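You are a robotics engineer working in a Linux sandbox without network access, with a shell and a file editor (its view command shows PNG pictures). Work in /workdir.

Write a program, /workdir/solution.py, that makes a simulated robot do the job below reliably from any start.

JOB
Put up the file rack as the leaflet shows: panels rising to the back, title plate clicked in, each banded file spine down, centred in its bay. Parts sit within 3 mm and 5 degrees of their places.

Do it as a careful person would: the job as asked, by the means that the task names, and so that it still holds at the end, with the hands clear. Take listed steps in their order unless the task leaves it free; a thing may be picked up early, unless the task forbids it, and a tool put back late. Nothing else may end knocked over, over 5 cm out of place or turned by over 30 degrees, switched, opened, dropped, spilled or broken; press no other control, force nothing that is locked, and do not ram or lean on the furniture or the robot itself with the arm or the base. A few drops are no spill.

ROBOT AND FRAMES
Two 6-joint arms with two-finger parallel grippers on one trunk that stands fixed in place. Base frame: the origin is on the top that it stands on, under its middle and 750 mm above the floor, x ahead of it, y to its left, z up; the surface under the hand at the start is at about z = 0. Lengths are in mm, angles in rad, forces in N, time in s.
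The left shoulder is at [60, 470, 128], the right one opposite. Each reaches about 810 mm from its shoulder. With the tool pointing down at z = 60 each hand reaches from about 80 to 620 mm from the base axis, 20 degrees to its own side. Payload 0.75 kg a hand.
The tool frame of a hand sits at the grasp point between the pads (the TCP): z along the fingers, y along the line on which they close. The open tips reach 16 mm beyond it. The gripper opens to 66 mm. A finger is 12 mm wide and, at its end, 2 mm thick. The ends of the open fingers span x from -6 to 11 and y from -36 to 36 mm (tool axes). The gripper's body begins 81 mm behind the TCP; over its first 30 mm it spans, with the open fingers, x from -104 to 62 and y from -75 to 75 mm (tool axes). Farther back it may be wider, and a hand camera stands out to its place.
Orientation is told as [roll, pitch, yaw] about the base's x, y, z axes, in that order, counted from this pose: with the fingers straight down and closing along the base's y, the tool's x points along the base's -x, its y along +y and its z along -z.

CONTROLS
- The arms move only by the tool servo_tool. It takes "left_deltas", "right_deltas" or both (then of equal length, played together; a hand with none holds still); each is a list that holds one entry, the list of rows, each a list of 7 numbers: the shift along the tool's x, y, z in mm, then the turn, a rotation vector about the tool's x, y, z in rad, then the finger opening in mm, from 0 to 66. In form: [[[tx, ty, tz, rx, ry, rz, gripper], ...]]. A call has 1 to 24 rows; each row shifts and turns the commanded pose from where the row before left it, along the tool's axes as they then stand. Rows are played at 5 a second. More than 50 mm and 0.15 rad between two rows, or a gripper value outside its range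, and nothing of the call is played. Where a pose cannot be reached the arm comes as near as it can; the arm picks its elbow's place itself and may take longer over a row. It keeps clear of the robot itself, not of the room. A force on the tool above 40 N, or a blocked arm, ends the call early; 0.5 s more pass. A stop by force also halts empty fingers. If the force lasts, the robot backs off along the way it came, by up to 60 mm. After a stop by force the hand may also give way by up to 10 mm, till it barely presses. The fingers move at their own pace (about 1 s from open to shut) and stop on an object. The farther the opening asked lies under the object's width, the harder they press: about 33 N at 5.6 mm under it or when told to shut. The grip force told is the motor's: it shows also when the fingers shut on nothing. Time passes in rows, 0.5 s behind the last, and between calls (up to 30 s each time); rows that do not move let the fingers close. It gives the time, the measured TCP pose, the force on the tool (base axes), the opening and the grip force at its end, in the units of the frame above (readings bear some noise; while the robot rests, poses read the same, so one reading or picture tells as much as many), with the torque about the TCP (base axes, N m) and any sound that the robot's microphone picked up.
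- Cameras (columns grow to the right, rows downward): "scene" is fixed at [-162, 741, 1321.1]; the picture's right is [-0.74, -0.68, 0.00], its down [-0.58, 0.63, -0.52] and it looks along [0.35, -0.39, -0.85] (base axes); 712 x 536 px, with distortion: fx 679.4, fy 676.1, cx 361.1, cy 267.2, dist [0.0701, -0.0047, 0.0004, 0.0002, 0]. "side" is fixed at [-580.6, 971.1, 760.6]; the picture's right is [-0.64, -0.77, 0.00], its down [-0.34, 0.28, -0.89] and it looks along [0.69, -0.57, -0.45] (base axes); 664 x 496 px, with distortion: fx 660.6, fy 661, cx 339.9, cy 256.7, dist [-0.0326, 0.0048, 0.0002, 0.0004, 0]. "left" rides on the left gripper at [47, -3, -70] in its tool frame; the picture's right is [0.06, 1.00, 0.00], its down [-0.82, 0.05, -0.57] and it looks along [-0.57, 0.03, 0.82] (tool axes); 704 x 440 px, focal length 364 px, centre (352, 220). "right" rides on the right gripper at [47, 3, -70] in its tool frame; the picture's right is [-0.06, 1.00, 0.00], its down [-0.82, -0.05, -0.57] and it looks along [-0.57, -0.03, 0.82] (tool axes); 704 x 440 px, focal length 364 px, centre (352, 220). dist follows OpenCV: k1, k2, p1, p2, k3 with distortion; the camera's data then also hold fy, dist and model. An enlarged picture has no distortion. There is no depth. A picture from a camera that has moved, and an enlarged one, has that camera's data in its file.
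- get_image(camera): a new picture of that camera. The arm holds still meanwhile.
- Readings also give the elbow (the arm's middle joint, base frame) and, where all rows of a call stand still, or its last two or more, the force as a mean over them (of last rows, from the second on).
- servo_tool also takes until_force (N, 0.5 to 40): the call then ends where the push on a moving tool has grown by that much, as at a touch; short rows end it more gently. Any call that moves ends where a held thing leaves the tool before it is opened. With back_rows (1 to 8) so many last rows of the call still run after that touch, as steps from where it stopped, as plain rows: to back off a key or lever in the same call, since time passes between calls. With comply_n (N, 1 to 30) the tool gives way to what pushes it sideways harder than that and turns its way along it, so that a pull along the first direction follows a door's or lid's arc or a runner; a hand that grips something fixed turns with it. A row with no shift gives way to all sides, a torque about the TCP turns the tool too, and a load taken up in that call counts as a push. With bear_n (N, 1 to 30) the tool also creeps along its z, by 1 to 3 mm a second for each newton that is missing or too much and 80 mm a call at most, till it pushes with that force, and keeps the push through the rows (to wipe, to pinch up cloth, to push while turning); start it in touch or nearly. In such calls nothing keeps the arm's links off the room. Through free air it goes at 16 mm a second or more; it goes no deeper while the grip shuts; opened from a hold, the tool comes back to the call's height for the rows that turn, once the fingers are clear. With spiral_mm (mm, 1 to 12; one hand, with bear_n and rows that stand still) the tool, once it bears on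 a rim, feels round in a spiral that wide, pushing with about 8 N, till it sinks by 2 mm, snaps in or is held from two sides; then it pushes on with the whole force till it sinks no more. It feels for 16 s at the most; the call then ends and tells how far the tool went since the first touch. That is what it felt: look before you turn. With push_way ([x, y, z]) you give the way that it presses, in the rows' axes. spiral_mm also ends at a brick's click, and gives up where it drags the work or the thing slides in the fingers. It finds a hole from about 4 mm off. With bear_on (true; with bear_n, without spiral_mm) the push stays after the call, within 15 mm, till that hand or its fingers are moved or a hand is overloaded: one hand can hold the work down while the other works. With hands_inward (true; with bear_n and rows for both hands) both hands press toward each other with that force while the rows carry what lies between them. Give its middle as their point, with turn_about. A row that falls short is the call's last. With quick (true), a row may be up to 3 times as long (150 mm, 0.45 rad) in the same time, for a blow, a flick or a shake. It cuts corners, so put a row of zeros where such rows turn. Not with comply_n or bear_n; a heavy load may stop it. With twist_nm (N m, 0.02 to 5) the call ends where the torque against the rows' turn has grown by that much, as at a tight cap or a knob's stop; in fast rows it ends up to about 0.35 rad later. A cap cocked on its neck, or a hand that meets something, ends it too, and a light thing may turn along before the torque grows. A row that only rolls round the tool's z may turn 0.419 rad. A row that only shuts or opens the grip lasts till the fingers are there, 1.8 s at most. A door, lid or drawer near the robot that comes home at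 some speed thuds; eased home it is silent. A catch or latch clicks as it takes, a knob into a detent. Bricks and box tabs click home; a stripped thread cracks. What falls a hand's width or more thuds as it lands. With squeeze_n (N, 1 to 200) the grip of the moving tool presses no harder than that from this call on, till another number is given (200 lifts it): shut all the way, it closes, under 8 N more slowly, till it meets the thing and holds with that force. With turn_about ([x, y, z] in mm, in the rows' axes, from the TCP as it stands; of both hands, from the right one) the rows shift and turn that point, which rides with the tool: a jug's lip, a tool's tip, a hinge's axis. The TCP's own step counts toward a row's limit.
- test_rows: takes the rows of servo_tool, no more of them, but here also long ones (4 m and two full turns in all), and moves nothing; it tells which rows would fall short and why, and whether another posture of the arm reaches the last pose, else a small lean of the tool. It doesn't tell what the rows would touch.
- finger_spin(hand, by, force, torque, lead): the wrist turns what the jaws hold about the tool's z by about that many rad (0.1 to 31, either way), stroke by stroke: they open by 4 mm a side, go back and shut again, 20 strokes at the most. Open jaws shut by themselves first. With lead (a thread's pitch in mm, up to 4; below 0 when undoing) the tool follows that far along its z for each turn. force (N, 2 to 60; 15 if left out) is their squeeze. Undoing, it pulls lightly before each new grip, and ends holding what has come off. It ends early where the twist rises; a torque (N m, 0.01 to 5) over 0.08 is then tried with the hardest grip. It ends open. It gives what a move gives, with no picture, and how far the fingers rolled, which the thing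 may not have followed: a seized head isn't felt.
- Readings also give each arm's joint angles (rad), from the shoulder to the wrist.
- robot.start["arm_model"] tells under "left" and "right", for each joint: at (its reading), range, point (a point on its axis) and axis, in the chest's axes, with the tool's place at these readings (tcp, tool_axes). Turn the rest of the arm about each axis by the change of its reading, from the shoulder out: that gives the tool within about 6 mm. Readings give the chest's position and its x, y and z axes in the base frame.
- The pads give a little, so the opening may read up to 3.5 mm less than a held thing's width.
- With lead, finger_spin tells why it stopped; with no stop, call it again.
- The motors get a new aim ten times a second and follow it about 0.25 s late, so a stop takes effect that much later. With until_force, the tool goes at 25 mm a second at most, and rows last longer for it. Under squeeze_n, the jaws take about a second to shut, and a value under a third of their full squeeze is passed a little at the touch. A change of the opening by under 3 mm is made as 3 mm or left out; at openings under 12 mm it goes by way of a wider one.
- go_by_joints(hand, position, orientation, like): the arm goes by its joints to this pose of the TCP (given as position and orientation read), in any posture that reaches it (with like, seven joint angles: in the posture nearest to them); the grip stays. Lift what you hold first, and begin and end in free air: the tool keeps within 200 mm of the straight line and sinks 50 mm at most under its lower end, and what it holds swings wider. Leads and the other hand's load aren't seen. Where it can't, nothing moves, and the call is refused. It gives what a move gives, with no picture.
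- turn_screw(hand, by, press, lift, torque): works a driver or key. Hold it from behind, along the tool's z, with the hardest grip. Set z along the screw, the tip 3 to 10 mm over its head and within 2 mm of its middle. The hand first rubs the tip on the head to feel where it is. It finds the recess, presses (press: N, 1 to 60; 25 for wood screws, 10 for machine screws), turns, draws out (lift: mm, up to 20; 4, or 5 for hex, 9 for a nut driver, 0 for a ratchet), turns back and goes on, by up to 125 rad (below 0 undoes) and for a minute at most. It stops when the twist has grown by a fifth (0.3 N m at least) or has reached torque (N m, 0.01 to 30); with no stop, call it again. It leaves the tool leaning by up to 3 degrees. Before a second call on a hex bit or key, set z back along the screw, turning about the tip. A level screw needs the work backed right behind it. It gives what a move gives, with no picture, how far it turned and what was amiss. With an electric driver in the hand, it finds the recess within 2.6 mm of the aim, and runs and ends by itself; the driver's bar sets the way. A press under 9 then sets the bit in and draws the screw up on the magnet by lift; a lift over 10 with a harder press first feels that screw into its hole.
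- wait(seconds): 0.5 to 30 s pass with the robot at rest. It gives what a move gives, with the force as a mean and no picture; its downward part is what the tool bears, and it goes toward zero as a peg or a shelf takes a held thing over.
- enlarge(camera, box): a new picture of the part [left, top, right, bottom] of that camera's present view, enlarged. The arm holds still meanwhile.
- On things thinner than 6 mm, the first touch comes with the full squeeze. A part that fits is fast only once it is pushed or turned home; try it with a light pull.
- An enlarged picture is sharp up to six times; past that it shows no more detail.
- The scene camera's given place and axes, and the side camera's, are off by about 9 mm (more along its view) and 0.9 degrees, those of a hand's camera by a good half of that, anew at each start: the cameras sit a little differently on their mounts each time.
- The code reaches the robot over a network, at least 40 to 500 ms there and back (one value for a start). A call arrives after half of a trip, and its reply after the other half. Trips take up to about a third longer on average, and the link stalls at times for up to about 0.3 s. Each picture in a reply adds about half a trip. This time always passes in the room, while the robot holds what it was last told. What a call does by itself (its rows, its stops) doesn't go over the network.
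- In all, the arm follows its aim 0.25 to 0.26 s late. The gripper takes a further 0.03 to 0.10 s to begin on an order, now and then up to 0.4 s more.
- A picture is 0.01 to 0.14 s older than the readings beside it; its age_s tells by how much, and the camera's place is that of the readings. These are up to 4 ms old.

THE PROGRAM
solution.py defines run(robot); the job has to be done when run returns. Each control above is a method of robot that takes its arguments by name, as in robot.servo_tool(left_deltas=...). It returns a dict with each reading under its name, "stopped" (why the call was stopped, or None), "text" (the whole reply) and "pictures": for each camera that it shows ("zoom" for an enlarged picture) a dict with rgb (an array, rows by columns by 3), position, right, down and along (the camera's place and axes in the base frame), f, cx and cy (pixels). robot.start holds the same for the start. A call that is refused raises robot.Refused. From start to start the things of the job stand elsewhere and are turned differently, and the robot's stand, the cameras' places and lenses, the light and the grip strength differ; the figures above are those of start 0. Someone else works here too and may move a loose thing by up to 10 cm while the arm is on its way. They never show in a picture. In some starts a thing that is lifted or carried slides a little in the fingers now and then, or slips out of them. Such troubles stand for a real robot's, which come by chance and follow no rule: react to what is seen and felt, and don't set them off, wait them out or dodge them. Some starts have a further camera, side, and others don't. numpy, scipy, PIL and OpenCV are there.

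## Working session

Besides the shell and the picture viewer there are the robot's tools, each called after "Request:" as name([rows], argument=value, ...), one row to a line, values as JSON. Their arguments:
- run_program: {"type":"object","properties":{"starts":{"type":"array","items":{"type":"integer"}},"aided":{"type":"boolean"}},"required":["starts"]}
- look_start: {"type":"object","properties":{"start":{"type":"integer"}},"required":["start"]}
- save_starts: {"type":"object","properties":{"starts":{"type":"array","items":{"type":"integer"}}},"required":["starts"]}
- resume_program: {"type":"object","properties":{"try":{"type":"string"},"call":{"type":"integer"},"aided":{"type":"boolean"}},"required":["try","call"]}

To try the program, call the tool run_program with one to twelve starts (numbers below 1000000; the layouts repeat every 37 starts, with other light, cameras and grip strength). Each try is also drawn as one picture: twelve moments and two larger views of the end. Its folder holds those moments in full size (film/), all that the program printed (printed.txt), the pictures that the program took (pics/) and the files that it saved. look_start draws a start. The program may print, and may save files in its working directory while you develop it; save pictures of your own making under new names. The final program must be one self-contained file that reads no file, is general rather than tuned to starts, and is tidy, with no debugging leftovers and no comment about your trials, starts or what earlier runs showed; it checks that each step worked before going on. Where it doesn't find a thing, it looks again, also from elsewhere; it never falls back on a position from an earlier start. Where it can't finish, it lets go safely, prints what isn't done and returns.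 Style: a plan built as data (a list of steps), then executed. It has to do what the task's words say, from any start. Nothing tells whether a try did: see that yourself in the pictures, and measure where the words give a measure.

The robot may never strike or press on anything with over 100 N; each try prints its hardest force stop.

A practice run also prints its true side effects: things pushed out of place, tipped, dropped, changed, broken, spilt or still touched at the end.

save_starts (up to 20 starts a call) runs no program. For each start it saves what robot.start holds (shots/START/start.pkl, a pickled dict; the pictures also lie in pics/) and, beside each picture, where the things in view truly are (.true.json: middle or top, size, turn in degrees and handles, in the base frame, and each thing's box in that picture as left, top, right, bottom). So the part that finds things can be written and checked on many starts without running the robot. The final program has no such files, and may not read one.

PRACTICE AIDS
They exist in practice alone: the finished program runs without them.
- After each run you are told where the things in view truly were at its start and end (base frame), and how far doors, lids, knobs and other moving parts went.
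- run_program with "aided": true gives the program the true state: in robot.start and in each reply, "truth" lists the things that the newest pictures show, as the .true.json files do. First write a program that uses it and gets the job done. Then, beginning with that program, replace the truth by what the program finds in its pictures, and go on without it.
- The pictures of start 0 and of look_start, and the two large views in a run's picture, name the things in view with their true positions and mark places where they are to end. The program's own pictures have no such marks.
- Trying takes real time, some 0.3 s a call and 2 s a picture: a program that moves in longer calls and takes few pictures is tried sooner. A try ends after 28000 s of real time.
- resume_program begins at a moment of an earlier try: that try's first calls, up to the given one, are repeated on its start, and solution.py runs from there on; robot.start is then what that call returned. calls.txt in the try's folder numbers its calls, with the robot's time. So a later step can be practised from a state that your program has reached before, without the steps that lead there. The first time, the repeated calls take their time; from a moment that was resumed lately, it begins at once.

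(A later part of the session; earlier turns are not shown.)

```bash
cd /workdir; ls; wc -l src/*.py solution.py; ls runs | tail -5
```

```text
bench.py
cams.py
d2.pkl
dev.py
dry.py
dryall.sh
e1.py
e2.py
e3.py
e4.py
e5.py
e6.py
e7.py
ed.py
kin0.py
lib0.py
m.png
m2.png
met.pkl
mk.py
mont.py
mounts.pkl
o0.txt
o1.txt
pics
plt.py
pnp.pkl
runs
seq.pkl
shots
solution.py
src
src_v4
src_v5
src_v6
src_v7
start0
t.py
t1.py
t10.py
t11.py
t12.py
t13.py
t14.py
t15.py
t2.py
t3.py
t4.py
t5.py
t6.py
t7.py
t8.py
t9.py
tab.py
th.pkl
vis0.py
    97 src/a_geom.py
    89 src/a_solid.py
   211 src/b_arm.py
   190 src/c_view.py
   132 src/d_things.py
    72 src/e_calib.py
   195 src/f_desk.py
   178 src/g_survey.py
   498 src/h_job.py
    69 src/x_dev.py
  1731 solution.py
  3462 total
028_start104
028_start105
028_start38
028_start55
028_start57
```

```bash
cd /workdir; cat src/h_job.py
```

```text
# ---------------------------------------------------------------- the job

# Where the right camera watches from: its place and its aim, counted from the base, and its yaw in degrees.
POSTS = {"panel": [((-210, -130, 340), (30, 0, 60), 20), ((20, -250, 370), (40, 0, 80), 80)],
         "title": [((-240, -150, 220), (-104, 0, 35), 45)],
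         "file": [((-250, -110, 330), (-50, -110, 95), 0), ((-250, -110, 330), (-30, 110, 85), 40)]}
STANDING = np.array([4, 4, 0.1, 0.4 * DEG, 0.02 * DEG, 1 * DEG])
PANEL_GRIPS = ((0, -10), (0, -20), (-20, -20), (-35, -20), (-35, -30))
LEAN = 2.6 * DEG
WIGGLE = (1, 2, 3, 4, 2, 0, -1, -2, -3, -4, -2, 0)


class Job(Survey):
    """The steps of putting up the rack. The left hand sets the parts in while the right one watches."""

    # ---- measuring

    def fault(self, part):
        """How far the middle of a part is from its place: shift and turn in the axes of that place."""
        middle = shift(z=part.height / 2)
        return to_vector(inv(self.base.pose @ part.home @ middle) @ part.pose @ middle)

    def foot(self, part):
        """Where the left end of a plate's foot is, counted from its place."""
        end = np.array([-min(part.length / 2, 60), 0, 0])
        return apply(inv(self.base.pose @ part.home) @ part.pose, end) - end

    def sits(self, plate):
        fault = self.fault(plate)
        return abs(fault[[0, 2]]).max() < 3.5 and abs(fault[1]) < 5 and norm(fault[3:]) < 4.5 * DEG

    def seat(self, part):
        """Take it that a part rests in its place on the base, as nearly where it was seen as it can."""
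        fault = self.fault(part)
        lean = shift(z=10) @ turn("x", LEAN * np.clip(np.round(fault[3] / LEAN), -1, 1)) @ shift(z=-10)
        foot = (inv(self.base.pose @ part.home) @ part.pose)[:2, 3]
        part.support = self.base
        part.local = part.home @ (flat_pose(*foot, fault[5]) if part.kind == "file" else lean)

    def measure_rack(self, views, freedoms):
        """Measure the base with all that has been put on it, and these further things."""
        riders = [part for part in self.riders(self.base) if part not in freedoms]
        settled = [part.local for part in riders]
        shares = self.measure(views, {self.base: ON_DESK, **dict.fromkeys(riders, SETTLED), **freedoms})
        for part, local in zip(riders, settled):
            part.local = local
        return shares

    def take_post(self, kind):
        """Bring the right camera to where it sees a part go in, and see where the base stands now."""
        eye, target, yaw = POSTS[kind][0]
        for _ in range(3):
            before = self.base.pose
            view = self.look(self.right, apply(before, eye), apply(before, target), yaw * DEG)
            shares = self.measure_rack([view], {})
            NOTE('post', self, self.base, shares, [view] if shares[self.base] < 0.75 else [])  # DEV
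            if shares[self.base] > 0.75:
                return
            self.locate([view], self.base, on_desk(before), (112, 112, 32 * DEG), (8, 8, 4 * DEG))
            shares = self.measure_rack([view], {})
            NOTE('POST', self, self.base, shares, [view])  # DEV
            if shares[self.base] < 0.5:
                self.base.pose, eye = before, np.add(eye, (-20, 40, 50))
            elif way_length(before, self.base.pose) < 15:
                return
        raise Trouble("the base is not to be seen")

    def views_of(self, part):
        """Close pictures from each of the right camera's posts: of the base, and of a plate or a file's corner."""
        views = []
        for eye, target, yaw in POSTS[part.kind][::-1]:
            self.turn_to(self.right, apply(self.base.pose, eye), apply(self.base.pose, target), yaw * DEG)
            end = apply(part.pose, corners(np.sign(target[1]) * np.array([70, 200]), [0], (-30, 150)))
            views += [self.shoot(self.right, end if part.kind == "file" else part.corners),
                      self.shoot(self.right, self.base.corners)]
        return views

    def watch(self, part, spans, freedom):
        """Measure a part that is at or over its place against the base. Gives how far off it was thought to be."""
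        views = self.views_of(part)
        rack = [self.base, *(rider for rider in self.riders(self.base) if rider is not part)]
        self.align(views, rack)
        self.measure(views, {**dict.fromkeys(rack, np.zeros(6)), self.base: ON_DESK})
        before = part.pose
        self.follow_up(views, part, spans, freedom)
        shares = self.measure_rack(views, {part: freedom})
        NOTE('watch', self, part, shares, views)  # DEV
        if shares[part] < (0.66 if part.kind == "file" else 0.75) or shares[self.base] < 0.7:
            part.pose = before
            raise Trouble(f"the {part.name} or the base is not where it should be")
        return way_length(before, part.pose)

    def watch_load(self):
        """Measure how the left hand's load sits in the fingers, where it may have slid."""
        arm, part = self.left, self.left.load
        arm.take(part, centred(arm.in_hand))
        try:
            return self.watch(part, (24, 24, 4 * (part.kind == "file"), 0, 16 * DEG, 0), IN_HAND)
        finally:
            arm.in_hand = inv(arm.pose) @ part.pose

    def check_plate(self, plate):
        """See that a plate sits in its slot. Gives what is left of its fault."""
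        plate.support, plate.local = self.base, plate.home
        self.watch(plate, (0, 0, 0, plate.height / 20, 0, 0), SETTLED + [1.5, 0, 3, 0, 1 * DEG, 0])
        if not self.sits(plate):
            raise Trouble(f"the {plate.name} does not sit in its slot")
        fault = self.fault(plate)
        self.seat(plate)
        return fault

    # ---- looking again

    def seek_at_home(self, part, _):
        part.support = part.local = None
        self.take_post(part.kind)
        part.pose = self.base.pose @ part.home @ shift(z=0 if part.kind == "file" else 8)
        spans = (32, 0, 8, 0, 0, 3 * DEG) if part.kind == "file" else (16, 12, 0, part.height / 15, 12 * DEG, 0)
        self.watch(part, spans, IN_HAND)
        part.rest_on(self.base)

    def seek_on_desk(self, file, attempt):
        file.support, file.local = None, self.spot()
        views = [self.look(self.left, apply(file.pose, (x, y + 20 * attempt, 430)), apply(file.pose, (0, 0, 200)),
                           -90 * DEG) for x, y in ((260, -60), (200, -160))]
        self.locate(views, file, on_desk(file.pose), (120, 120, 30 * DEG), (6, 12, 3 * DEG))
        shares = self.measure(views, {file: STANDING})
        NOTE('desk', self, file, shares, views)  # DEV
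        if shares[file] < 0.7:
            raise Trouble(f"the {file.name} does not stand before the rack")

    def seek(self, part, attempt):
        """Look for a part that no hand holds at each place where it may stand, the nearest one first."""
        places = {self.seek_at_home: self.base.pose @ part.home, self.find_part: part.source.pose @ part.stored}
        if part.kind == "file":
            places[self.seek_on_desk] = self.spot()
        last, support = part.pose, part.support
        self.rest(self.left)
        for look in [*sorted(places, key=lambda look: dist(places[look][:2, 3], last[:2, 3])), self.find_source]:
            with suppress(Trouble):
                return look(part, attempt - 1)
        part.support = support
        part.pose = last
        raise Trouble(f"the {part.name} is not to be found")

    # ---- handling

    def reach_for(self, arm, part, grip, opening):
        """Put the open fingers round a part, with the tool at `grip` in the part's frame."""
        arm.grip(opening)
        self.travel(arm, part.pose @ shift(z=45) @ grip)
        if part.support is not self.base:
            view = self.shoot(arm)
            self.locate([view], part, on_desk(part.pose), (12, 0, 3 * DEG), (2, 2, 1 * DEG))
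            row = [file for file in self.riders(self.stand) if len(self.visible(view, file)) > 40]
            shares = self.measure([view], dict.fromkeys([part, *row], IN_SLOT * [1, 1, 1, 0.3, 1, 1]))
            NOTE('hover %s' % np.array(list(shares.values())), self, part, shares, [view])  # DEV
            if shares[part] < 0.7 or (part.support is self.stand and min(shares.values()) < 0.3):
                raise Trouble(f"the {part.name} is not where it was")
        arm.go(part.pose @ shift(z=27) @ grip, pace=15, within=1.2)
        arm.go(part.pose @ grip, pace=15, within=1.2)

    def grasp(self, arm, part, grip, opening):
        self.reach_for(arm, part, grip, opening)
        arm.grip(0)
        if not -2.5 < arm.gap - part.thickness < 1.5:
            self.release(arm, opening)
            raise Trouble(f"the {part.name} is not between the fingers")
        part.rest_on(None)
        arm.take(part, centred(inv(arm.pose) @ part.pose))

    def holding(self, arm, pose):
        """The tool pose at which the arm's load has this pose."""
        return pose @ inv(arm.in_hand)

    def lift(self, arm, height, pace):
        arm.go(shift(z=height) @ arm.pose, pace=pace)

    def release(self, arm, *openings):
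        arm.take(None, None)
        for opening in openings:
            arm.grip(opening)
        arm.go(shift(z=50) @ arm.pose, pace=15)

    def over_home(self, part, height, along=0.0, tilt=0.0, aside=0.0):
        """The left tool's pose with the part over its place, tilted about the left end of its foot."""
        end = shift(-min(part.length / 2, 60))
        return self.holding(self.left, self.base.pose @ part.home @ shift(along, aside, height)
                            @ end @ turn("y", -tilt * DEG) @ inv(end))

    def enter_slot(self, plate):
        """Put one corner of the held plate's foot into its slot, then the rest of the foot."""
        arm, rim = self.left, BASE_TOP - plate.home[2, 3]
        for _ in range(3):
            for height in (28, 16, 16):
                arm.go(self.over_home(plate, rim + height, 4, 4), pace=12)
                if self.watch_load() < 8:
                    break
            arm.go(self.over_home(plate, rim + 3, 4, 4), pace=10, within=0.6)
            c0 = self.foot(plate)  # DEV
            arm.go(self.over_home(plate, rim - 5, 4, 4), pace=8, free=False)
            c1 = self.foot(plate)  # DEV
            if self.foot(plate)[2] > rim - 2.5:
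                arm.feel([self.over_home(plate, rim - 5, 4, 4, aside) for aside in WIGGLE])
            print('    enter', c0, c1, self.foot(plate))  # DEV
            if self.foot(plate)[2] < rim - 2.5:
                arm.go(*(self.over_home(plate, rim - depth, along, tilt)
                         for depth, along, tilt in ((5, -2.5, 4), (6, -2.5, 2), (9, -1, 0))), pace=5, free=False)
                print('    level', self.foot(plate))  # DEV
                if self.foot(plate)[2] < rim - 5 and abs(self.foot(plate)[1]) < 5:
                    return
        raise Trouble(f"the {plate.name} does not find its slot")

    def press_home(self, tool_at):
        """Press ever harder, the left tool going to `tool_at(depth)`, until a click is heard."""
        for depth in range(4, 25, 4):
            if not self.left.clicked:
                self.left.go(tool_at(depth), pace=8, free=False)
                print('    press', depth, self.left.pose[2, 3].round(1), self.left.force)  # DEV
        self.left.go(self.left.pose, free=False)

    # ---- the base

    def base_goal(self):
        """Where the base is to stand: as it was found, or as far left of that as its files need at the stand."""
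        ends = apply(inv(self.stand.pose) @ self.first_place, [(x, -180, 0) for x in (-50, 90)])
        return shift(y=np.clip(132 - ends[:, 1].min(), 0, 42)) @ self.first_place

    def base_grip(self, way):
        """A free arm that reaches the bar between the base's middle slots all the way, and its grip."""
        for pitch, (arm, side) in product((0, -20, -35), ((self.left, 1), (self.right, -1))):
            grip = tool_pose((0, 20 * side, BASE_TOP + 9), -90 * DEG * side, pitch * DEG)
            if not arm.load and all(arm.reaches(shift(*part * way, 35) @ self.base.pose @ grip, 0.15)
                                    for part in (0, 1)):
                return arm, grip
        return None, None

    def make_room(self, attempt):
        """Slide the base to where it is to stand, if it is not there and can still be held by its middle."""
        if attempt:
            self.take_post("panel")
        way, slack = (self.base_goal() - self.base.pose)[:2, 3], (8, 12, 20, np.inf)[attempt]
        arm, grip = self.base_grip(way)
        if (way[1] < slack and norm(way) < slack + 15) or len(self.riders(self.base)) > 1 or not arm:
            return
        self.rest(self.other(arm))
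        arm.grip(38)
        self.travel(arm, shift(z=35) @ self.base.pose @ grip)
        view = self.shoot(arm)
        shares = self.measure_rack([view], {})
        NOTE('room', self, self.base, shares, [view])  # DEV
        if shares[self.base] < 0.7:
            self.rest(arm)
            raise Trouble("the base is not where it was")
        goal = self.base.pose @ grip
        arm.go(shift(z=11) @ goal, pace=10, within=0.7)
        arm.go(shift(z=-2) @ goal, pace=6, free=False)
        print('    room', way, (arm.pose - goal)[:3, 3])  # DEV
        if (arm.pose - goal)[2, 3] > 3:
            arm.feel([shift(x, 0, -2) @ goal for x in WIGGLE])
        arm.grip(0)
        start, held = arm.pose, 28 < arm.gap < 36
        if held:
            arm.go(shift(*way) @ start, pace=10, free=False)
            arm.go(shift(*2 * way - (arm.pose - start)[:2, 3]) @ start, pace=10, free=False)
            print('    room', arm.gap, (arm.pose - start)[:3, 3])  # DEV
            self.base.pose = shift(*(arm.pose - start)[:2, 3]) @ self.base.pose
            arm.go(arm.pose, free=False)
        self.release(arm, 38)
        self.rest(arm)
        self.take_post("panel")
        if not held or dist(self.base_goal()[:2, 3], self.base.pose[:2, 3]) > 12:
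            raise Trouble("the base has not come along")

    # ---- the plates

    def plate_grip(self, plate):
        """The grip nearest to the middle of a plate's top with which the left arm reaches well to its place."""
        if plate is self.title:
            return tool_pose((0, 0, plate.height + 3))
        grips = [tool_pose((x, 0, plate.height - 7), 0, pitch * DEG) for x, pitch in PANEL_GRIPS]
        over = self.base.pose @ plate.home @ shift(20, 0, 60)
        return next((grip for grip in grips if self.left.reaches(over @ grip, 0.25)), grips[-1])

    def put_plate(self, plate, attempt):
        """Take a panel or the title plate from where it stands and set it into its slot."""
        arm = self.left
        if attempt and not arm.load:
            self.seek(plate, attempt)
            if self.sits(plate):
                return self.check_plate(plate)
        if not arm.load:
            in_holder = plate.support is self.holder
            self.grasp(arm, plate, self.plate_grip(plate), 24 if plate is self.title else 34)
            self.lift(arm, 25, 10)
            if in_holder and plate is not self.title:
                self.lift(arm, 140, 30)
        if attempt:
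            self.make_room(attempt)
        self.take_post(plate.kind)
        hover = self.over_home(plate, 55)
        if arm.miss(hover) > 60:
            self.travel(arm, hover, [[shift(-30, 100, 110) @ hover, shift(-10, 30, 60) @ hover]] * (plate.height > 50))
        self.enter_slot(plate)
        if plate is self.title:
            arm.clicked = False
            self.press_home(lambda depth: self.over_home(plate, -depth))
            self.release(arm, 16)
        else:
            arm.go(self.over_home(plate, -3), pace=8, free=False)
            print('    in', self.foot(plate))  # DEV
            self.release(arm, 10, 24)
        self.check_plate(plate)

    def click_title(self, _):
        """If the title plate has not clicked in yet, press it home with the shut fingertips."""
        arm, title = self.left, self.title
        if arm.clicked:
            return
        self.take_post("title")
        self.check_plate(title)
        top = tool_pose(apply(title.pose, (0, 0, title.height + 16)), yaw_of(self.base.pose) - 45 * DEG)
        arm.grip(0)
        self.travel(arm, shift(z=25) @ top)
        arm.go(shift(z=3) @ top, pace=10, within=0.6)
        self.press_home(lambda depth: shift(z=-depth) @ top)
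        self.release(arm)
        if self.check_plate(title)[2] > 1.2 and not arm.clicked:
            raise Trouble("the title plate does not click in")

    def straighten(self, _):
        """Stand up again those panels that lean so far in their slots that their middles are out of place."""
        arm = self.left
        self.travel(arm, self.base.pose @ tool_pose((-20, 200, 300), -90 * DEG, -20 * DEG))
        self.take_post("panel")
        for panel in self.panels[:2]:
            for _ in range(6):
                if abs(self.check_plate(panel)[1]) < 1.8:
                    break
                panel.local = panel.home
                self.reach_for(arm, panel, shift(z=5) @ self.plate_grip(panel), 26)
                arm.grip(0)
                self.release(arm, 10, 22)
                self.travel(arm, self.base.pose @ tool_pose((20, 200, 300), -90 * DEG, -20 * DEG))

    # ---- the files

    def spot(self):
        """The free place on the desk, before the rack, where a file changes hands."""
        x = np.clip(self.base.corners[:, 0].min() - 45, 80, 112)
        return flat_pose(x, self.base.pose[1, 3] / 2 + 20, 90 * DEG)

    def fetch_file(self, file, attempt):
        """With the right hand, stand a file on the free desk before the rack, turned as it will go in."""
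        arm, spot = self.right, self.spot()
        self.rest(self.left)
        if attempt and not arm.load:
            self.seek(file, attempt)
            if file.support is not self.stand:
                return self.rest(arm)
        if not arm.load:
            self.grasp(arm, file, tool_pose((0, 0, file.height - 6), 0, -35 * DEG), 33)
            lifted = [self.holding(arm, file.pose @ shift(x, 0, z)) for x, z in ((-5, 15), (-40, 60))]
            arm.go(lifted[0], pace=10)
            arm.go(lifted[1], pace=20)
        start = self.stand.pose @ file.stored
        y, between = apply(start, (-200, 0, 0))[1], (apply(start, (-200, 0, 0))[1] + spot[1, 3]) / 2
        high = [start @ shift(-70, 0, 170), start @ shift(-100, 0, 275),
                flat_pose(200, y, yaw_of(start) / 2 + 45 * DEG) @ shift(z=280),
                flat_pose(115, between, 90 * DEG) @ shift(z=200)]
        low = [start @ shift(-170, 0, 65), flat_pose(70, y - 30, 30 * DEG) @ shift(z=70),
               flat_pose(95, between, 65 * DEG) @ shift(z=70)]
        ways = [high, low] if way_length(file.pose, start) < 150 else []
        self.travel(arm, self.holding(arm, spot @ shift(z=30)),
                    [[self.holding(arm, pose) for pose in way] for way in ways], 30)
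        arm.go(self.holding(arm, spot @ shift(z=10)), pace=12, within=1.5)
        arm.go(self.holding(arm, spot @ shift(z=-6)), pace=8, free=False)
        print('    stand', fv(to_vector(inv(spot) @ file.pose)))  # DEV
        file.pose = flat_pose(*file.pose[:2, 3], yaw_of(file.pose))
        self.release(arm, 60)
        self.rest(arm)

    def put_file(self, file, attempt):
        """With the left hand, take a file from the desk and stand it in the middle of its bay."""
        arm = self.left
        if attempt and not arm.load:
            self.seek(file, attempt)
        if not arm.load:
            opening = 27 if file.support is self.base else 60
            self.grasp(arm, file, tool_pose((0, 0, file.height - 6), np.pi, -35 * DEG), opening)
            self.lift(arm, 20, 10)
        height = max(panel.height for panel in self.panels if abs(panel.home[0, 3] - file.home[0, 3]) < 30)
        if abs(self.fault(file)[1]) > 12 or self.fault(file)[2] > height - 30:
            along = min(range(0, 300, 20), key=lambda along: not arm.reaches(self.over_home(file, height, along), 0.1))
            hover = self.over_home(file, height, along)
            self.travel(arm, hover, [[shift(0, along, height + 30) @ arm.pose, shift(-80, 0, 20) @ hover]], 30)
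            self.take_post("file")
            arm.go(self.over_home(file, height - 10, along), pace=10, within=1.5)
            arm.go(self.over_home(file, height - 60, along), self.over_home(file, 40, 20), pace=18)
        else:
            self.take_post("file")
        if self.watch_load() > 8:
            arm.go(self.over_home(file, 20), pace=12)
            self.watch_load()
        for _ in range(4):
            arm.go(self.over_home(file, 5), pace=8, within=0.6)
            arm.go(self.over_home(file, -4), pace=6, free=False)
            print('    down', fv(self.fault(file)))  # DEV
            if self.off_centre(file) < 1.1:
                break
        self.release(arm, 27)
        if self.off_centre(file) > 1.8 + 0.4 * attempt:
            raise Trouble(f"the {file.name} does not stand in the middle of its bay")

    def off_centre(self, file):
        """Measure how far a file that stands in its bay is from the middle of it."""
        self.seat(file)
        self.watch(file, (8, 0, 8, 0, 0, 3 * DEG), STANDING)
        self.seat(file)
        return dist(file.local[:2, 3], file.home[:2, 3])

    # ---- ending, and getting out of trouble

    def clear_hands(self, _):
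        self.rest(self.left)
        self.rest(self.right)

    def recover(self):
        """See what each hand still holds, and draw it up a little if it is close to something."""
        for arm in (self.left, self.right):
            with suppress(Trouble):
                arm.grip(arm.opening)
            if arm.load and abs(arm.gap - arm.load.thickness) > 3:
                arm.take(None, None)
            with suppress(Trouble):
                if not arm.load and arm.opening < 12:
                    arm.grip(min(arm.gap + 12, 66))
                if self.room(arm, [arm.angles + arm.offset])[0] < 15:
                    arm.go(shift(z=40) @ arm.pose, pace=15, free=False)
            if arm.load:
                arm.load.rest_on(None)

    def give_up(self):
        """Put down what the hands hold, where it came from if there is a way there, and clear them."""
        for arm in (self.left, self.right):
            if part := arm.load:
                with suppress(Trouble):
                    place = (self.spot() if arm is self.left and part.kind == "file"
                             else part.source.pose @ part.stored)
                    self.travel(arm, self.holding(arm, shift(z=55) @ place), pace=20)
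                with suppress(Trouble):
                    arm.go(shift(z=-part.pose[2, 3]) @ arm.pose, pace=6, free=False, until_force=12)
                with suppress(Trouble):
                    self.release(arm, part.thickness + 12)
            with suppress(Trouble):
                self.rest(arm)


def make_plan(job):
    """The steps in the leaflet's order: what is to be done, and the action that takes the attempt's number."""
    plan = [("find the base", job.get_bearings), ("find the files", job.find_files),
            ("find the panels", job.find_panels), ("find the title plate", partial(job.find_part, job.title)),
            ("mark off the rest of the desk", job.fence)]
    for plate in [*job.panels, job.title]:
        plan += [("make room for the files", job.make_room)] * (plate in job.panels[:2])
        plan += [(f"put in the {plate.name}", partial(job.put_plate, plate))]
    plan += [("click the title plate in", job.click_title), ("straighten the panels", job.straighten)]
    for file in job.files:
        plan += [(f"fetch the {file.name}", partial(job.fetch_file, file)),
                 (f"put in the {file.name}", partial(job.put_file, file))]
    return plan + [("clear the hands", job.clear_hands)]


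def carry_out(job, name, action, attempts=4):
    for attempt in range(attempts):
        if STEP(job, name, attempt): continue  # DEV
        try:
            action(attempt)
            return True
        except Trouble as trouble:
            print(f"Could not {name}: {trouble}.")
            job.recover()
    return False


def run(robot):
    robot = Rec(robot)  # DEV
    job = Job(robot)
    plan = make_plan(job)
    plan = RESUMED(job, plan)  # DEV
    for k, (name, action) in enumerate(plan):
        if not carry_out(job, name, action):
            job.give_up()
            print("Not done:", "; ".join(name for name, _ in plan[k:]))
            return
    print("The rack is put up.")
```

```bash
cd /workdir; cat src/a_geom.py src/a_solid.py src/b_arm.py
```

```text
import re
from contextlib import suppress
from copy import copy
from functools import lru_cache, partial
from itertools import islice, permutations, product
from math import dist

import cv2
import numpy as np
from numpy.linalg import norm
from scipy.ndimage import gaussian_filter1d
from scipy.optimize import least_squares, minimize
from scipy.spatial import ConvexHull
from scipy.spatial.distance import cdist
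from scipy.spatial.transform import Rotation

DEG = np.pi / 180


# ---------------------------------------------------------------- rigid poses

def shift(x=0.0, y=0.0, z=0.0):
    T = np.eye(4)
    T[:3, 3] = x, y, z
    return T


def turn(axis, angle):
    """A turn about the axis "x", "y" or "z"."""
    i, j = {"x": (1, 2), "y": (2, 0), "z": (0, 1)}[axis]
    T = np.eye(4)
    T[i, i] = T[j, j] = np.cos(angle)
    T[j, i] = np.sin(angle)
    T[i, j] = -T[j, i]
    return T


def to_pose(v):
    """The pose for a shift v[:3] and a rotation vector v[3:]."""
    T = shift(*v[:3])
    T[:3, :3] = cv2.Rodrigues(np.array(v[3:6], float))[0]
    return T


def to_vector(T):
    return np.r_[T[:3, 3], Rotation.from_matrix(T[:3, :3]).as_rotvec()]


def inv(T):
    U = np.eye(4)
    U[:3, :3] = T[:3, :3].T
    U[:3, 3] = -T[:3, :3].T @ T[:3, 3]
    return U


def apply(T, points):
    return np.asarray(points, float) @ T[:3, :3].T + T[:3, 3]


def blend(A, B, s):
    """The pose at the fraction s of the straight way from A to B."""
    return A @ to_pose(s * to_vector(inv(A) @ B))


def way_length(A, B):
    """The way from one pose to another in mm; a turn counts with a lever of 330 mm."""
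    step = to_vector(inv(A) @ B)
    return max(norm(step[:3]), 330 * norm(step[3:]))


def step_counts(poses, step):
    return [int(way_length(A, B) / step) + 1 for A, B in zip(poses, poses[1:])]


def spreads(mm, degrees):
    return np.r_[[mm] * 3, [degrees * DEG] * 3]


def flat_pose(x, y, yaw):
    return shift(x, y) @ turn("z", yaw)


def yaw_of(T):
    return np.arctan2(T[1, 0], T[0, 0])


DOWN = np.diag([-1.0, 1.0, -1.0, 1.0])


def tool_pose(position, yaw=0.0, pitch=0.0):
    """Fingers down, turned by yaw; a positive pitch makes the camera look more steeply down."""
    return shift(*position) @ turn("z", yaw) @ turn("y", pitch) @ DOWN


class Trouble(Exception):
    """A step did not work."""



# ---------------------------------------------------------------- shapes

class Solid:
    """A convex body that may be in the way of a hand or of a line of sight."""

    def __init__(self, corners):
        corners = np.array(corners, float)
        hull = ConvexHull(corners)
        self.planes = np.unique(hull.equations.round(5), axis=0)
        pairs = {tuple(sorted(pair)) for a, b, c in hull.simplices for pair in ((a, b), (b, c), (a, c))}
        lines = [np.linspace(corners[a], corners[b], min(int(dist(corners[a], corners[b]) / 25) + 2, 16))
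                 for a, b in pairs]
        self.points = np.unique(np.vstack(lines).round(3), axis=0)
        self.centre = corners.mean(0)
        self.radius = norm(corners - self.centre, axis=1).max()

    def heights(self, points):
        return points @ self.planes[:, :3].T + self.planes[:, 3]

    def distance(self, points):
        return self.heights(points).max(-1)

    def hides(self, points, eye, grow=-0.3):
        a, b = self.heights(points) - grow, self.heights(eye) - grow
        cut = a / np.where(abs(a - b) > 1e-9, a - b, 1e-9)
        enter = np.where(a > 0, np.where(b > 0, 2, cut), 0).max(-1)
        leave = np.where(b > 0, np.where(a > 0, -1, cut), 1).min(-1)
        return enter < leave


def corners(xs, ys, zs):
    return list(product(xs, ys, zs))


def box(xs, ys, zs):
    return Solid(corners(xs, ys, zs))


def clearances(movers, others, enough):
    """The least distance between two lists of (pose, solid), for each of the movers' many poses."""
    least = np.full(len(movers[0][0]), float(enough))
    for pose, b in others:
        into = np.linalg.inv(pose)
        for poses, a in movers:
            T = into @ poses
            near = b.distance(T[:, :3, :3] @ a.centre + T[:, :3, 3]) < a.radius + least
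            if near.any():
                R, t = T[near, :3, :3], T[near, None, :3, 3]
                least[near] = np.min([least[near], b.distance(a.points @ R.transpose(0, 2, 1) + t).min(1),
                                      a.distance((b.points - t) @ R).min(1)], axis=0)
    return least


@lru_cache(maxsize=None)
def fingers(gap):
    return [Solid(corners((-5, 10), (s * gap / 2, s * (gap / 2 + 4)), (16,))
                  + corners((-30, 26), (s * gap / 2, s * (gap / 2 + 34)), (-70,))) for s in (-1, 1)]


HAND_BODY = [box((-104, 62), (-38, 38), (-125, -81)), box((-35, 62), (-75, 75), (-125, -81)),
             box((-35, 45), (-38, 38), (-225, -125))]
FOREARM = box((-35, 35), (-35, 35), (-40, 300))
UPPER_ARM = Solid(corners((-95, -25), (-40, 40), (-300,)) + corners((-90, 35), (-40, 40), (35,)))
PEDESTAL = box((-80, 80), (-80, 80), (-128, 45))
MAST = [box((-50, 50), (-50, 50), (0, 50)),
        Solid(corners((-25, 25), (-25, 25), (50,)) + corners((-220, -170), (-25, 25), (700,)))]


def edge(a, b, outward, sign=0, step=6.0):
    """Samples along an edge: point, direction, outward direction, and +1 if outside is brighter."""
    a, b = np.array(a, float), np.array(b, float)
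    count = max(1, round(norm(b - a) / step))
    points = a + (b - a) * ((np.arange(count) + 0.5) / count)[:, None]
    return np.c_[points, np.tile(np.r_[(b - a) / norm(b - a), outward, sign], (count, 1))]


def rectangle(x, z, half_x, half_y, sign=0, step=6.0):
    """The edges of a level rectangle."""
    return np.vstack(
        [edge((x + s * half_x, 1 - half_y, z), (x + s * half_x, half_y - 1, z), (s, 0, 0), sign, step)
         for s in (-1, 1)]
        + [edge((x + 2 - half_x, s * half_y, z), (x + half_x - 2, s * half_y, z), (0, s, 0), sign, min(step, half_x / 3))
           for s in (-1, 1)])


def moved(T, edges):
    return np.c_[apply(T, edges[:, :3]), edges[:, 3:6] @ T[:3, :3].T, edges[:, 6:9] @ T[:3, :3].T, edges[:, 9]]

# ---------------------------------------------------------------- the arms

class Arm:
    """One arm: its kinematics, its reading errors and moves that allow for joint friction.

    Joint angles are counted so that both arms look alike. True angles are the
    read ones plus `offset`; all poses given to or by this class are true ones.
    """

    UPPER, CRANK, FORE, HAND = 300.15, 59.57, 300.05, 199.83
    LOW = np.array([-3.0, -1.78, 0.3, -3.0, 0.12, -3.0])
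    HIGH = np.array([3.0, 1.19, 3.05, 3.0, 2.16, 3.0])
    MIRROR = np.array([-1, 1, 1, -1, 1, -1])
    SIGHT = np.array([-np.sin(28 * DEG), 0, np.cos(28 * DEG)])
    # Weights of the terms of `lag_terms` (first sag, then friction), and how far they may be off.
    LAG = np.array([-4, 17, 5.5, 6.5, 1, 9, 2.3, 2.2, 6.6, 8.5, 6.9, 1.7, 3.3, 2.3]) * 1e-3
    LAG_SPREAD = np.array([2, 2, 2, 2, 2, 2, 1, 0.4, 1.5, 1.2, 1, 0.4, 0.7, 0.5]) * 1e-3

    def __init__(self, robot, side):
        start = robot.start
        self.robot, self.side = robot, side
        self.shoulder = np.round(np.add(start["arm_model"][side]["point"][1], start["chest position"]))
        self.offset = np.zeros(6)
        self.load = self.in_hand = None
        self.clicked = False
        self.read(start)
        self.opening = float(np.clip(self.gap, 0, 66))
        self.mount = self.told_mount = inv(self.pose) @ camera_pose(start["pictures"][side])
        self.lag = self.LAG.copy()
        self.aim = self.command(self.angles, np.zeros(6))
        self.doubt = np.diag(np.r_[spreads(2, 0.3), self.LAG_SPREAD] ** 2)

    def frames(self, q):
        """Poses of the upper arm and the forearm, both at the elbow, and of the tool."""
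        upper = shift(*self.shoulder) @ turn("z", q[0]) @ turn("y", q[1]) @ shift(self.CRANK, 0, self.UPPER)
        fore = upper @ turn("y", q[2])
        return upper, fore, (fore @ shift(z=self.FORE) @ turn("z", q[3]) @ turn("y", q[4]) @ turn("z", q[5])
                             @ shift(z=self.HAND))

    def solids(self, path=None):
        """The links and the hand as (pose, solid): as they stand, or with one pose for each step of a path."""
        upper, fore, tool = (self.frames(self.angles + self.offset) if path is None
                             else np.array([self.frames(q) for q in path]).swapaxes(0, 1))
        gap = round(self.load.thickness if self.load else self.opening)
        return [(upper, UPPER_ARM), (fore, FOREARM)] + [(tool, solid) for solid in HAND_BODY + fingers(gap)]

    def fk(self, q):
        return self.frames(q)[2]

    def ik(self, T):
        """Joint angles for a tool pose. Beyond reach the elbow's angle falls below its limit."""
        w = T[:3, 3] - self.HAND * T[:3, 2] - self.shoulder
        upper, crank = np.hypot(self.UPPER, self.CRANK), np.arctan2(self.CRANK, self.UPPER)
        cosine = (w @ w - upper ** 2 - self.FORE ** 2) / (2 * upper * self.FORE)
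        bend = np.arccos(np.clip(cosine, -1, 1))
        q0 = np.arctan2(w[1], w[0])
        q1 = (np.arctan2(np.hypot(w[0], w[1]), w[2]) - crank
              - np.arctan2(self.FORE * np.sin(bend), upper + self.FORE * np.cos(bend)))
        q2 = bend + crank
        R = (turn("z", q0) @ turn("y", q1 + q2))[:3, :3].T @ T[:3, :3]
        return np.array([q0, q1, q2 - max(0.0, cosine - 1), np.arctan2(R[1, 2], R[0, 2]),
                         np.arccos(np.clip(R[2, 2], -1, 1)), np.arctan2(R[2, 1], -R[2, 0])])

    def slack(self, q):
        """How far true joint angles stay inside their ranges (negative: outside)."""
        return np.minimum(q - self.offset - self.LOW, self.HIGH - q + self.offset)

    def reaches(self, T, margin=0.04):
        return self.slack(self.ik(T)).min() > margin

    def read(self, reply):
        """Take in a reply: the coarse joint readings are refined by the finer tool position."""
        self.reply = reply
        q = np.delete(reply[self.side + "_joint angles"], 2) * (1 if self.side == "right" else self.MIRROR)
        here = self.fk(q)[:3, 3]
        J = np.array([self.fk(q + d)[:3, 3] - here for d in np.eye(6) * 1e-4]).T / 1e-4
        self.angles = q + J.T @ np.linalg.solve(J @ J.T + 1e4 * np.eye(3), reply[self.side + "_position"] - here)
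        self.gap = reply[self.side + "_finger_gap"]
        self.force = np.array(reply[self.side + "_force"], float)
        self.clicked |= bool(re.search(r"heard:.*(snap|click)", reply["text"]))
        if self.load:
            self.load.pose = self.pose @ self.in_hand

    @property
    def pose(self):
        return self.fk(self.angles + self.offset)

    def lag_terms(self, q, ways):
        """The terms by which joints come to rest off their command, having moved in these directions."""
        _, fore, tool = self.frames(q)
        elbow, wrist, tcp = ((point - self.shoulder) @ [np.cos(q[0]), np.sin(q[0]), 0] / 300
                             for point in (fore[:3, 3], tool[:3, 3] - self.HAND * tool[:3, 2], tool[:3, 3]))
        droop = np.cross(tool[:3, 2], [0, 0, -1]) @ (fore @ turn("z", q[3]))[:3, :3]
        terms = np.zeros((6, len(self.LAG)))
        terms[[1, 1, 1, 2, 2, 3, 4], range(7)] = 1, wrist, tcp - wrist, 1, wrist - elbow, droop[2], droop[1]
        terms[[0, 1, 1, 2, 3, 4, 5], range(7, 14)] = -ways[[0, 1, 1, 2, 3, 4, 5]] * [1, 1, wrist, 1, 1, 1, 1]
        return terms

    def command(self, q, ways):
        return self.fk(q - self.lag_terms(q, ways) @ self.lag)

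    def blur(self, mm, degrees):
        """Grow less sure of the pose that the controller aims at."""
        self.doubt[:6, :6] += np.diag(spreads(mm, degrees) ** 2)

    def learn(self, ways, trusted):
        """A Kalman filter's update of the controller's aim and the lag's weights, after a free move."""
        q, terms = self.ik(self.aim), self.lag_terms(self.angles, ways)
        J = np.array([self.ik(self.aim @ to_pose(d)) - q for d in np.eye(6) * 1e-5]).T / 1e-5
        noise = J * spreads(0.3, 0.11) ** 2 @ J.T + np.diag(np.where(trusted, 1e-3, 0.02) ** 2)
        H = np.c_[J, terms]
        gain = self.doubt @ H.T @ np.linalg.inv(H @ self.doubt @ H.T + noise)
        step = gain @ (self.angles - q - terms @ self.lag)
        self.aim, self.lag = self.aim @ to_pose(step[:6]), self.lag + step[6:]
        self.doubt = self.doubt - gain @ H @ self.doubt

    def send(self, aims, **options):
        """Play commanded poses, one a row."""
        rows = [[*map(float, to_vector(inv(a) @ b)), float(self.opening)] for a, b in zip([self.aim, *aims], aims)]
        try:
            self.read(self.robot.servo_tool(**{self.side + "_deltas": [rows]}, **options))
        except self.robot.Refused as refusal:
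            raise Trouble(f"a move of the {self.side} arm was refused: {refusal}") from None
        back, carry = inv(aims[-1]) @ self.aim, np.eye(len(self.doubt))
        carry[:3, :3] = carry[3:6, 3:6] = back[:3, :3]
        carry[:3, 3:6] = np.cross(back[:3, 3], back[:3, :3], axis=0)
        self.doubt = carry @ self.doubt @ carry.T
        far = np.sqrt(way_length(self.aim, aims[-1]) / 300)
        self.blur(0.2 + far * (1.0 if self.load else 0.4), 0.04 + far * (0.15 if self.load else 0.05))
        self.aim = aims[-1]
        if self.reply["stopped"] or "out of reach" in self.reply["text"]:
            self.aim = self.fk(self.angles)
            self.blur(6, 1)
            raise Trouble(f"the {self.side} arm was stopped: {self.reply['stopped'] or 'no way there'}")

    def drive(self, path, free=True, **options):
        """Go through read joint angles, each joint led by as much as it will lag."""
        path = np.vstack([self.angles, path])
        ways = np.clip(np.diff(path, axis=0) / 6e-4, -1, 1)
        aims = [self.aim]
        for aim in map(self.command, [*path, path[-1]], [ways[0], *ways, ways[-1]]):
            last, parts = aims[-1], int(way_length(aims[-1], aim) / 48) + 1
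            aims += [blend(last, aim, (k + 1) / parts) for k in range(parts)]
        for k in range(1, len(aims), 24):
            self.send(aims[k:k + 24], **options)
        DRIVES.append((self.side, path, self.angles.copy(), free))  # DEV
        if free:
            self.learn(ways[-1], (ways[-1] * (path[-1] - path[-5:])).max(0) > 0.002)

    def route(self, poses, counts=None, about=np.eye(4)):
        """Closely spaced true joint angles through the poses; the frame `about` moves on straight lines."""
        path, back = [self.ik(poses[0])], inv(about)
        for A, B, count in zip(poses, poses[1:], counts or step_counts(poses, 15)):
            step = to_vector(inv(A @ about) @ B @ about)
            path += [self.ik(A @ about @ to_pose(step * (k + 1) / count) @ back) for k in range(count)]

    def follow(self, path, pace=40.0, free=True, **options):
        """Move along a route by about `pace` mm a row at most, easing in and out of each call."""
        if self.slack(path[1:]).min() < -0.03:
            raise Trouble(f"the {self.side} arm cannot reach {np.round(self.fk(path[-1])[:3, 3])}")
        poses = [self.fk(q) for q in path]
        marks = np.cumsum([0] + [max(way_length(a, b), 250 * abs(p - q).max(), 1e-3)
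                                 for a, b, p, q in zip(poses, poses[1:], path, path[1:])])
        calls = int(marks[-1] / (15 * pace)) + 1
        for call in range(calls):
            for rows in range(1, 21):
                eased = np.cumsum(np.minimum(np.minimum(np.arange(1, rows + 1), np.arange(rows, 0, -1)), 4))
                if eased[-1] * pace / 4 >= marks[-1] / calls:
                    break
            where = (call + eased / eased[-1]) / calls * marks[-1]
            self.drive(np.array([np.interp(where, marks, joint) for joint in path.T]).T - self.offset,
                       free, **options)

    def miss(self, T):
        """How far the tool is from a pose, in mm; a degree counts as 2 mm."""
        step = to_vector(inv(self.pose) @ T)
        return max(norm(step[:3]), 2 * norm(step[3:]) / DEG)

    def go(self, *poses, pace=40.0, within=None, free=True, **options):
        """Go through the poses, then close in on the last one until it is met within so many mm."""
        self.follow(self.route([self.pose, *poses]), pace, free, **options)
        for _ in range(4):
            if within is None or self.miss(poses[-1]) < within:
                break
            self.follow(self.route([self.pose, poses[-1]]), pace)

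    def feel(self, poses):
        """Go through a few poses in touch with something, one a row."""
        self.drive([self.ik(T) - self.offset for T in poses], free=False)

    def grip(self, opening):
        self.opening = opening
        self.send([self.aim] * 2)

    def gaze(self, eye, target, yaw):
        """The tool pose at which the camera, from `eye`, sees the target between the fingers."""
        way = np.subtract(target, eye) / norm(np.subtract(target, eye))
        across = [-np.sin(yaw), np.cos(yaw), 0]
        T = np.eye(4)
        T[:3, :3] = Rotation.align_vectors([way, across], [self.SIGHT, [0, 1, 0]], [np.inf, 1])[0].as_matrix()
        T[:3, 3] = eye - T[:3, :3] @ self.mount[:3, 3]
        return T

    def take(self, thing, in_hand):
        """Note that the hand now bears a thing, or with None, that it no longer does."""
        change = (thing.weight if thing else 0) - (self.load.weight if self.load else 0)
        self.load, self.in_hand = thing, in_hand
        self.aim = shift(z=-0.7 * change) @ self.aim
        self.blur(0.4 * abs(change), 0.08 * abs(change))
```

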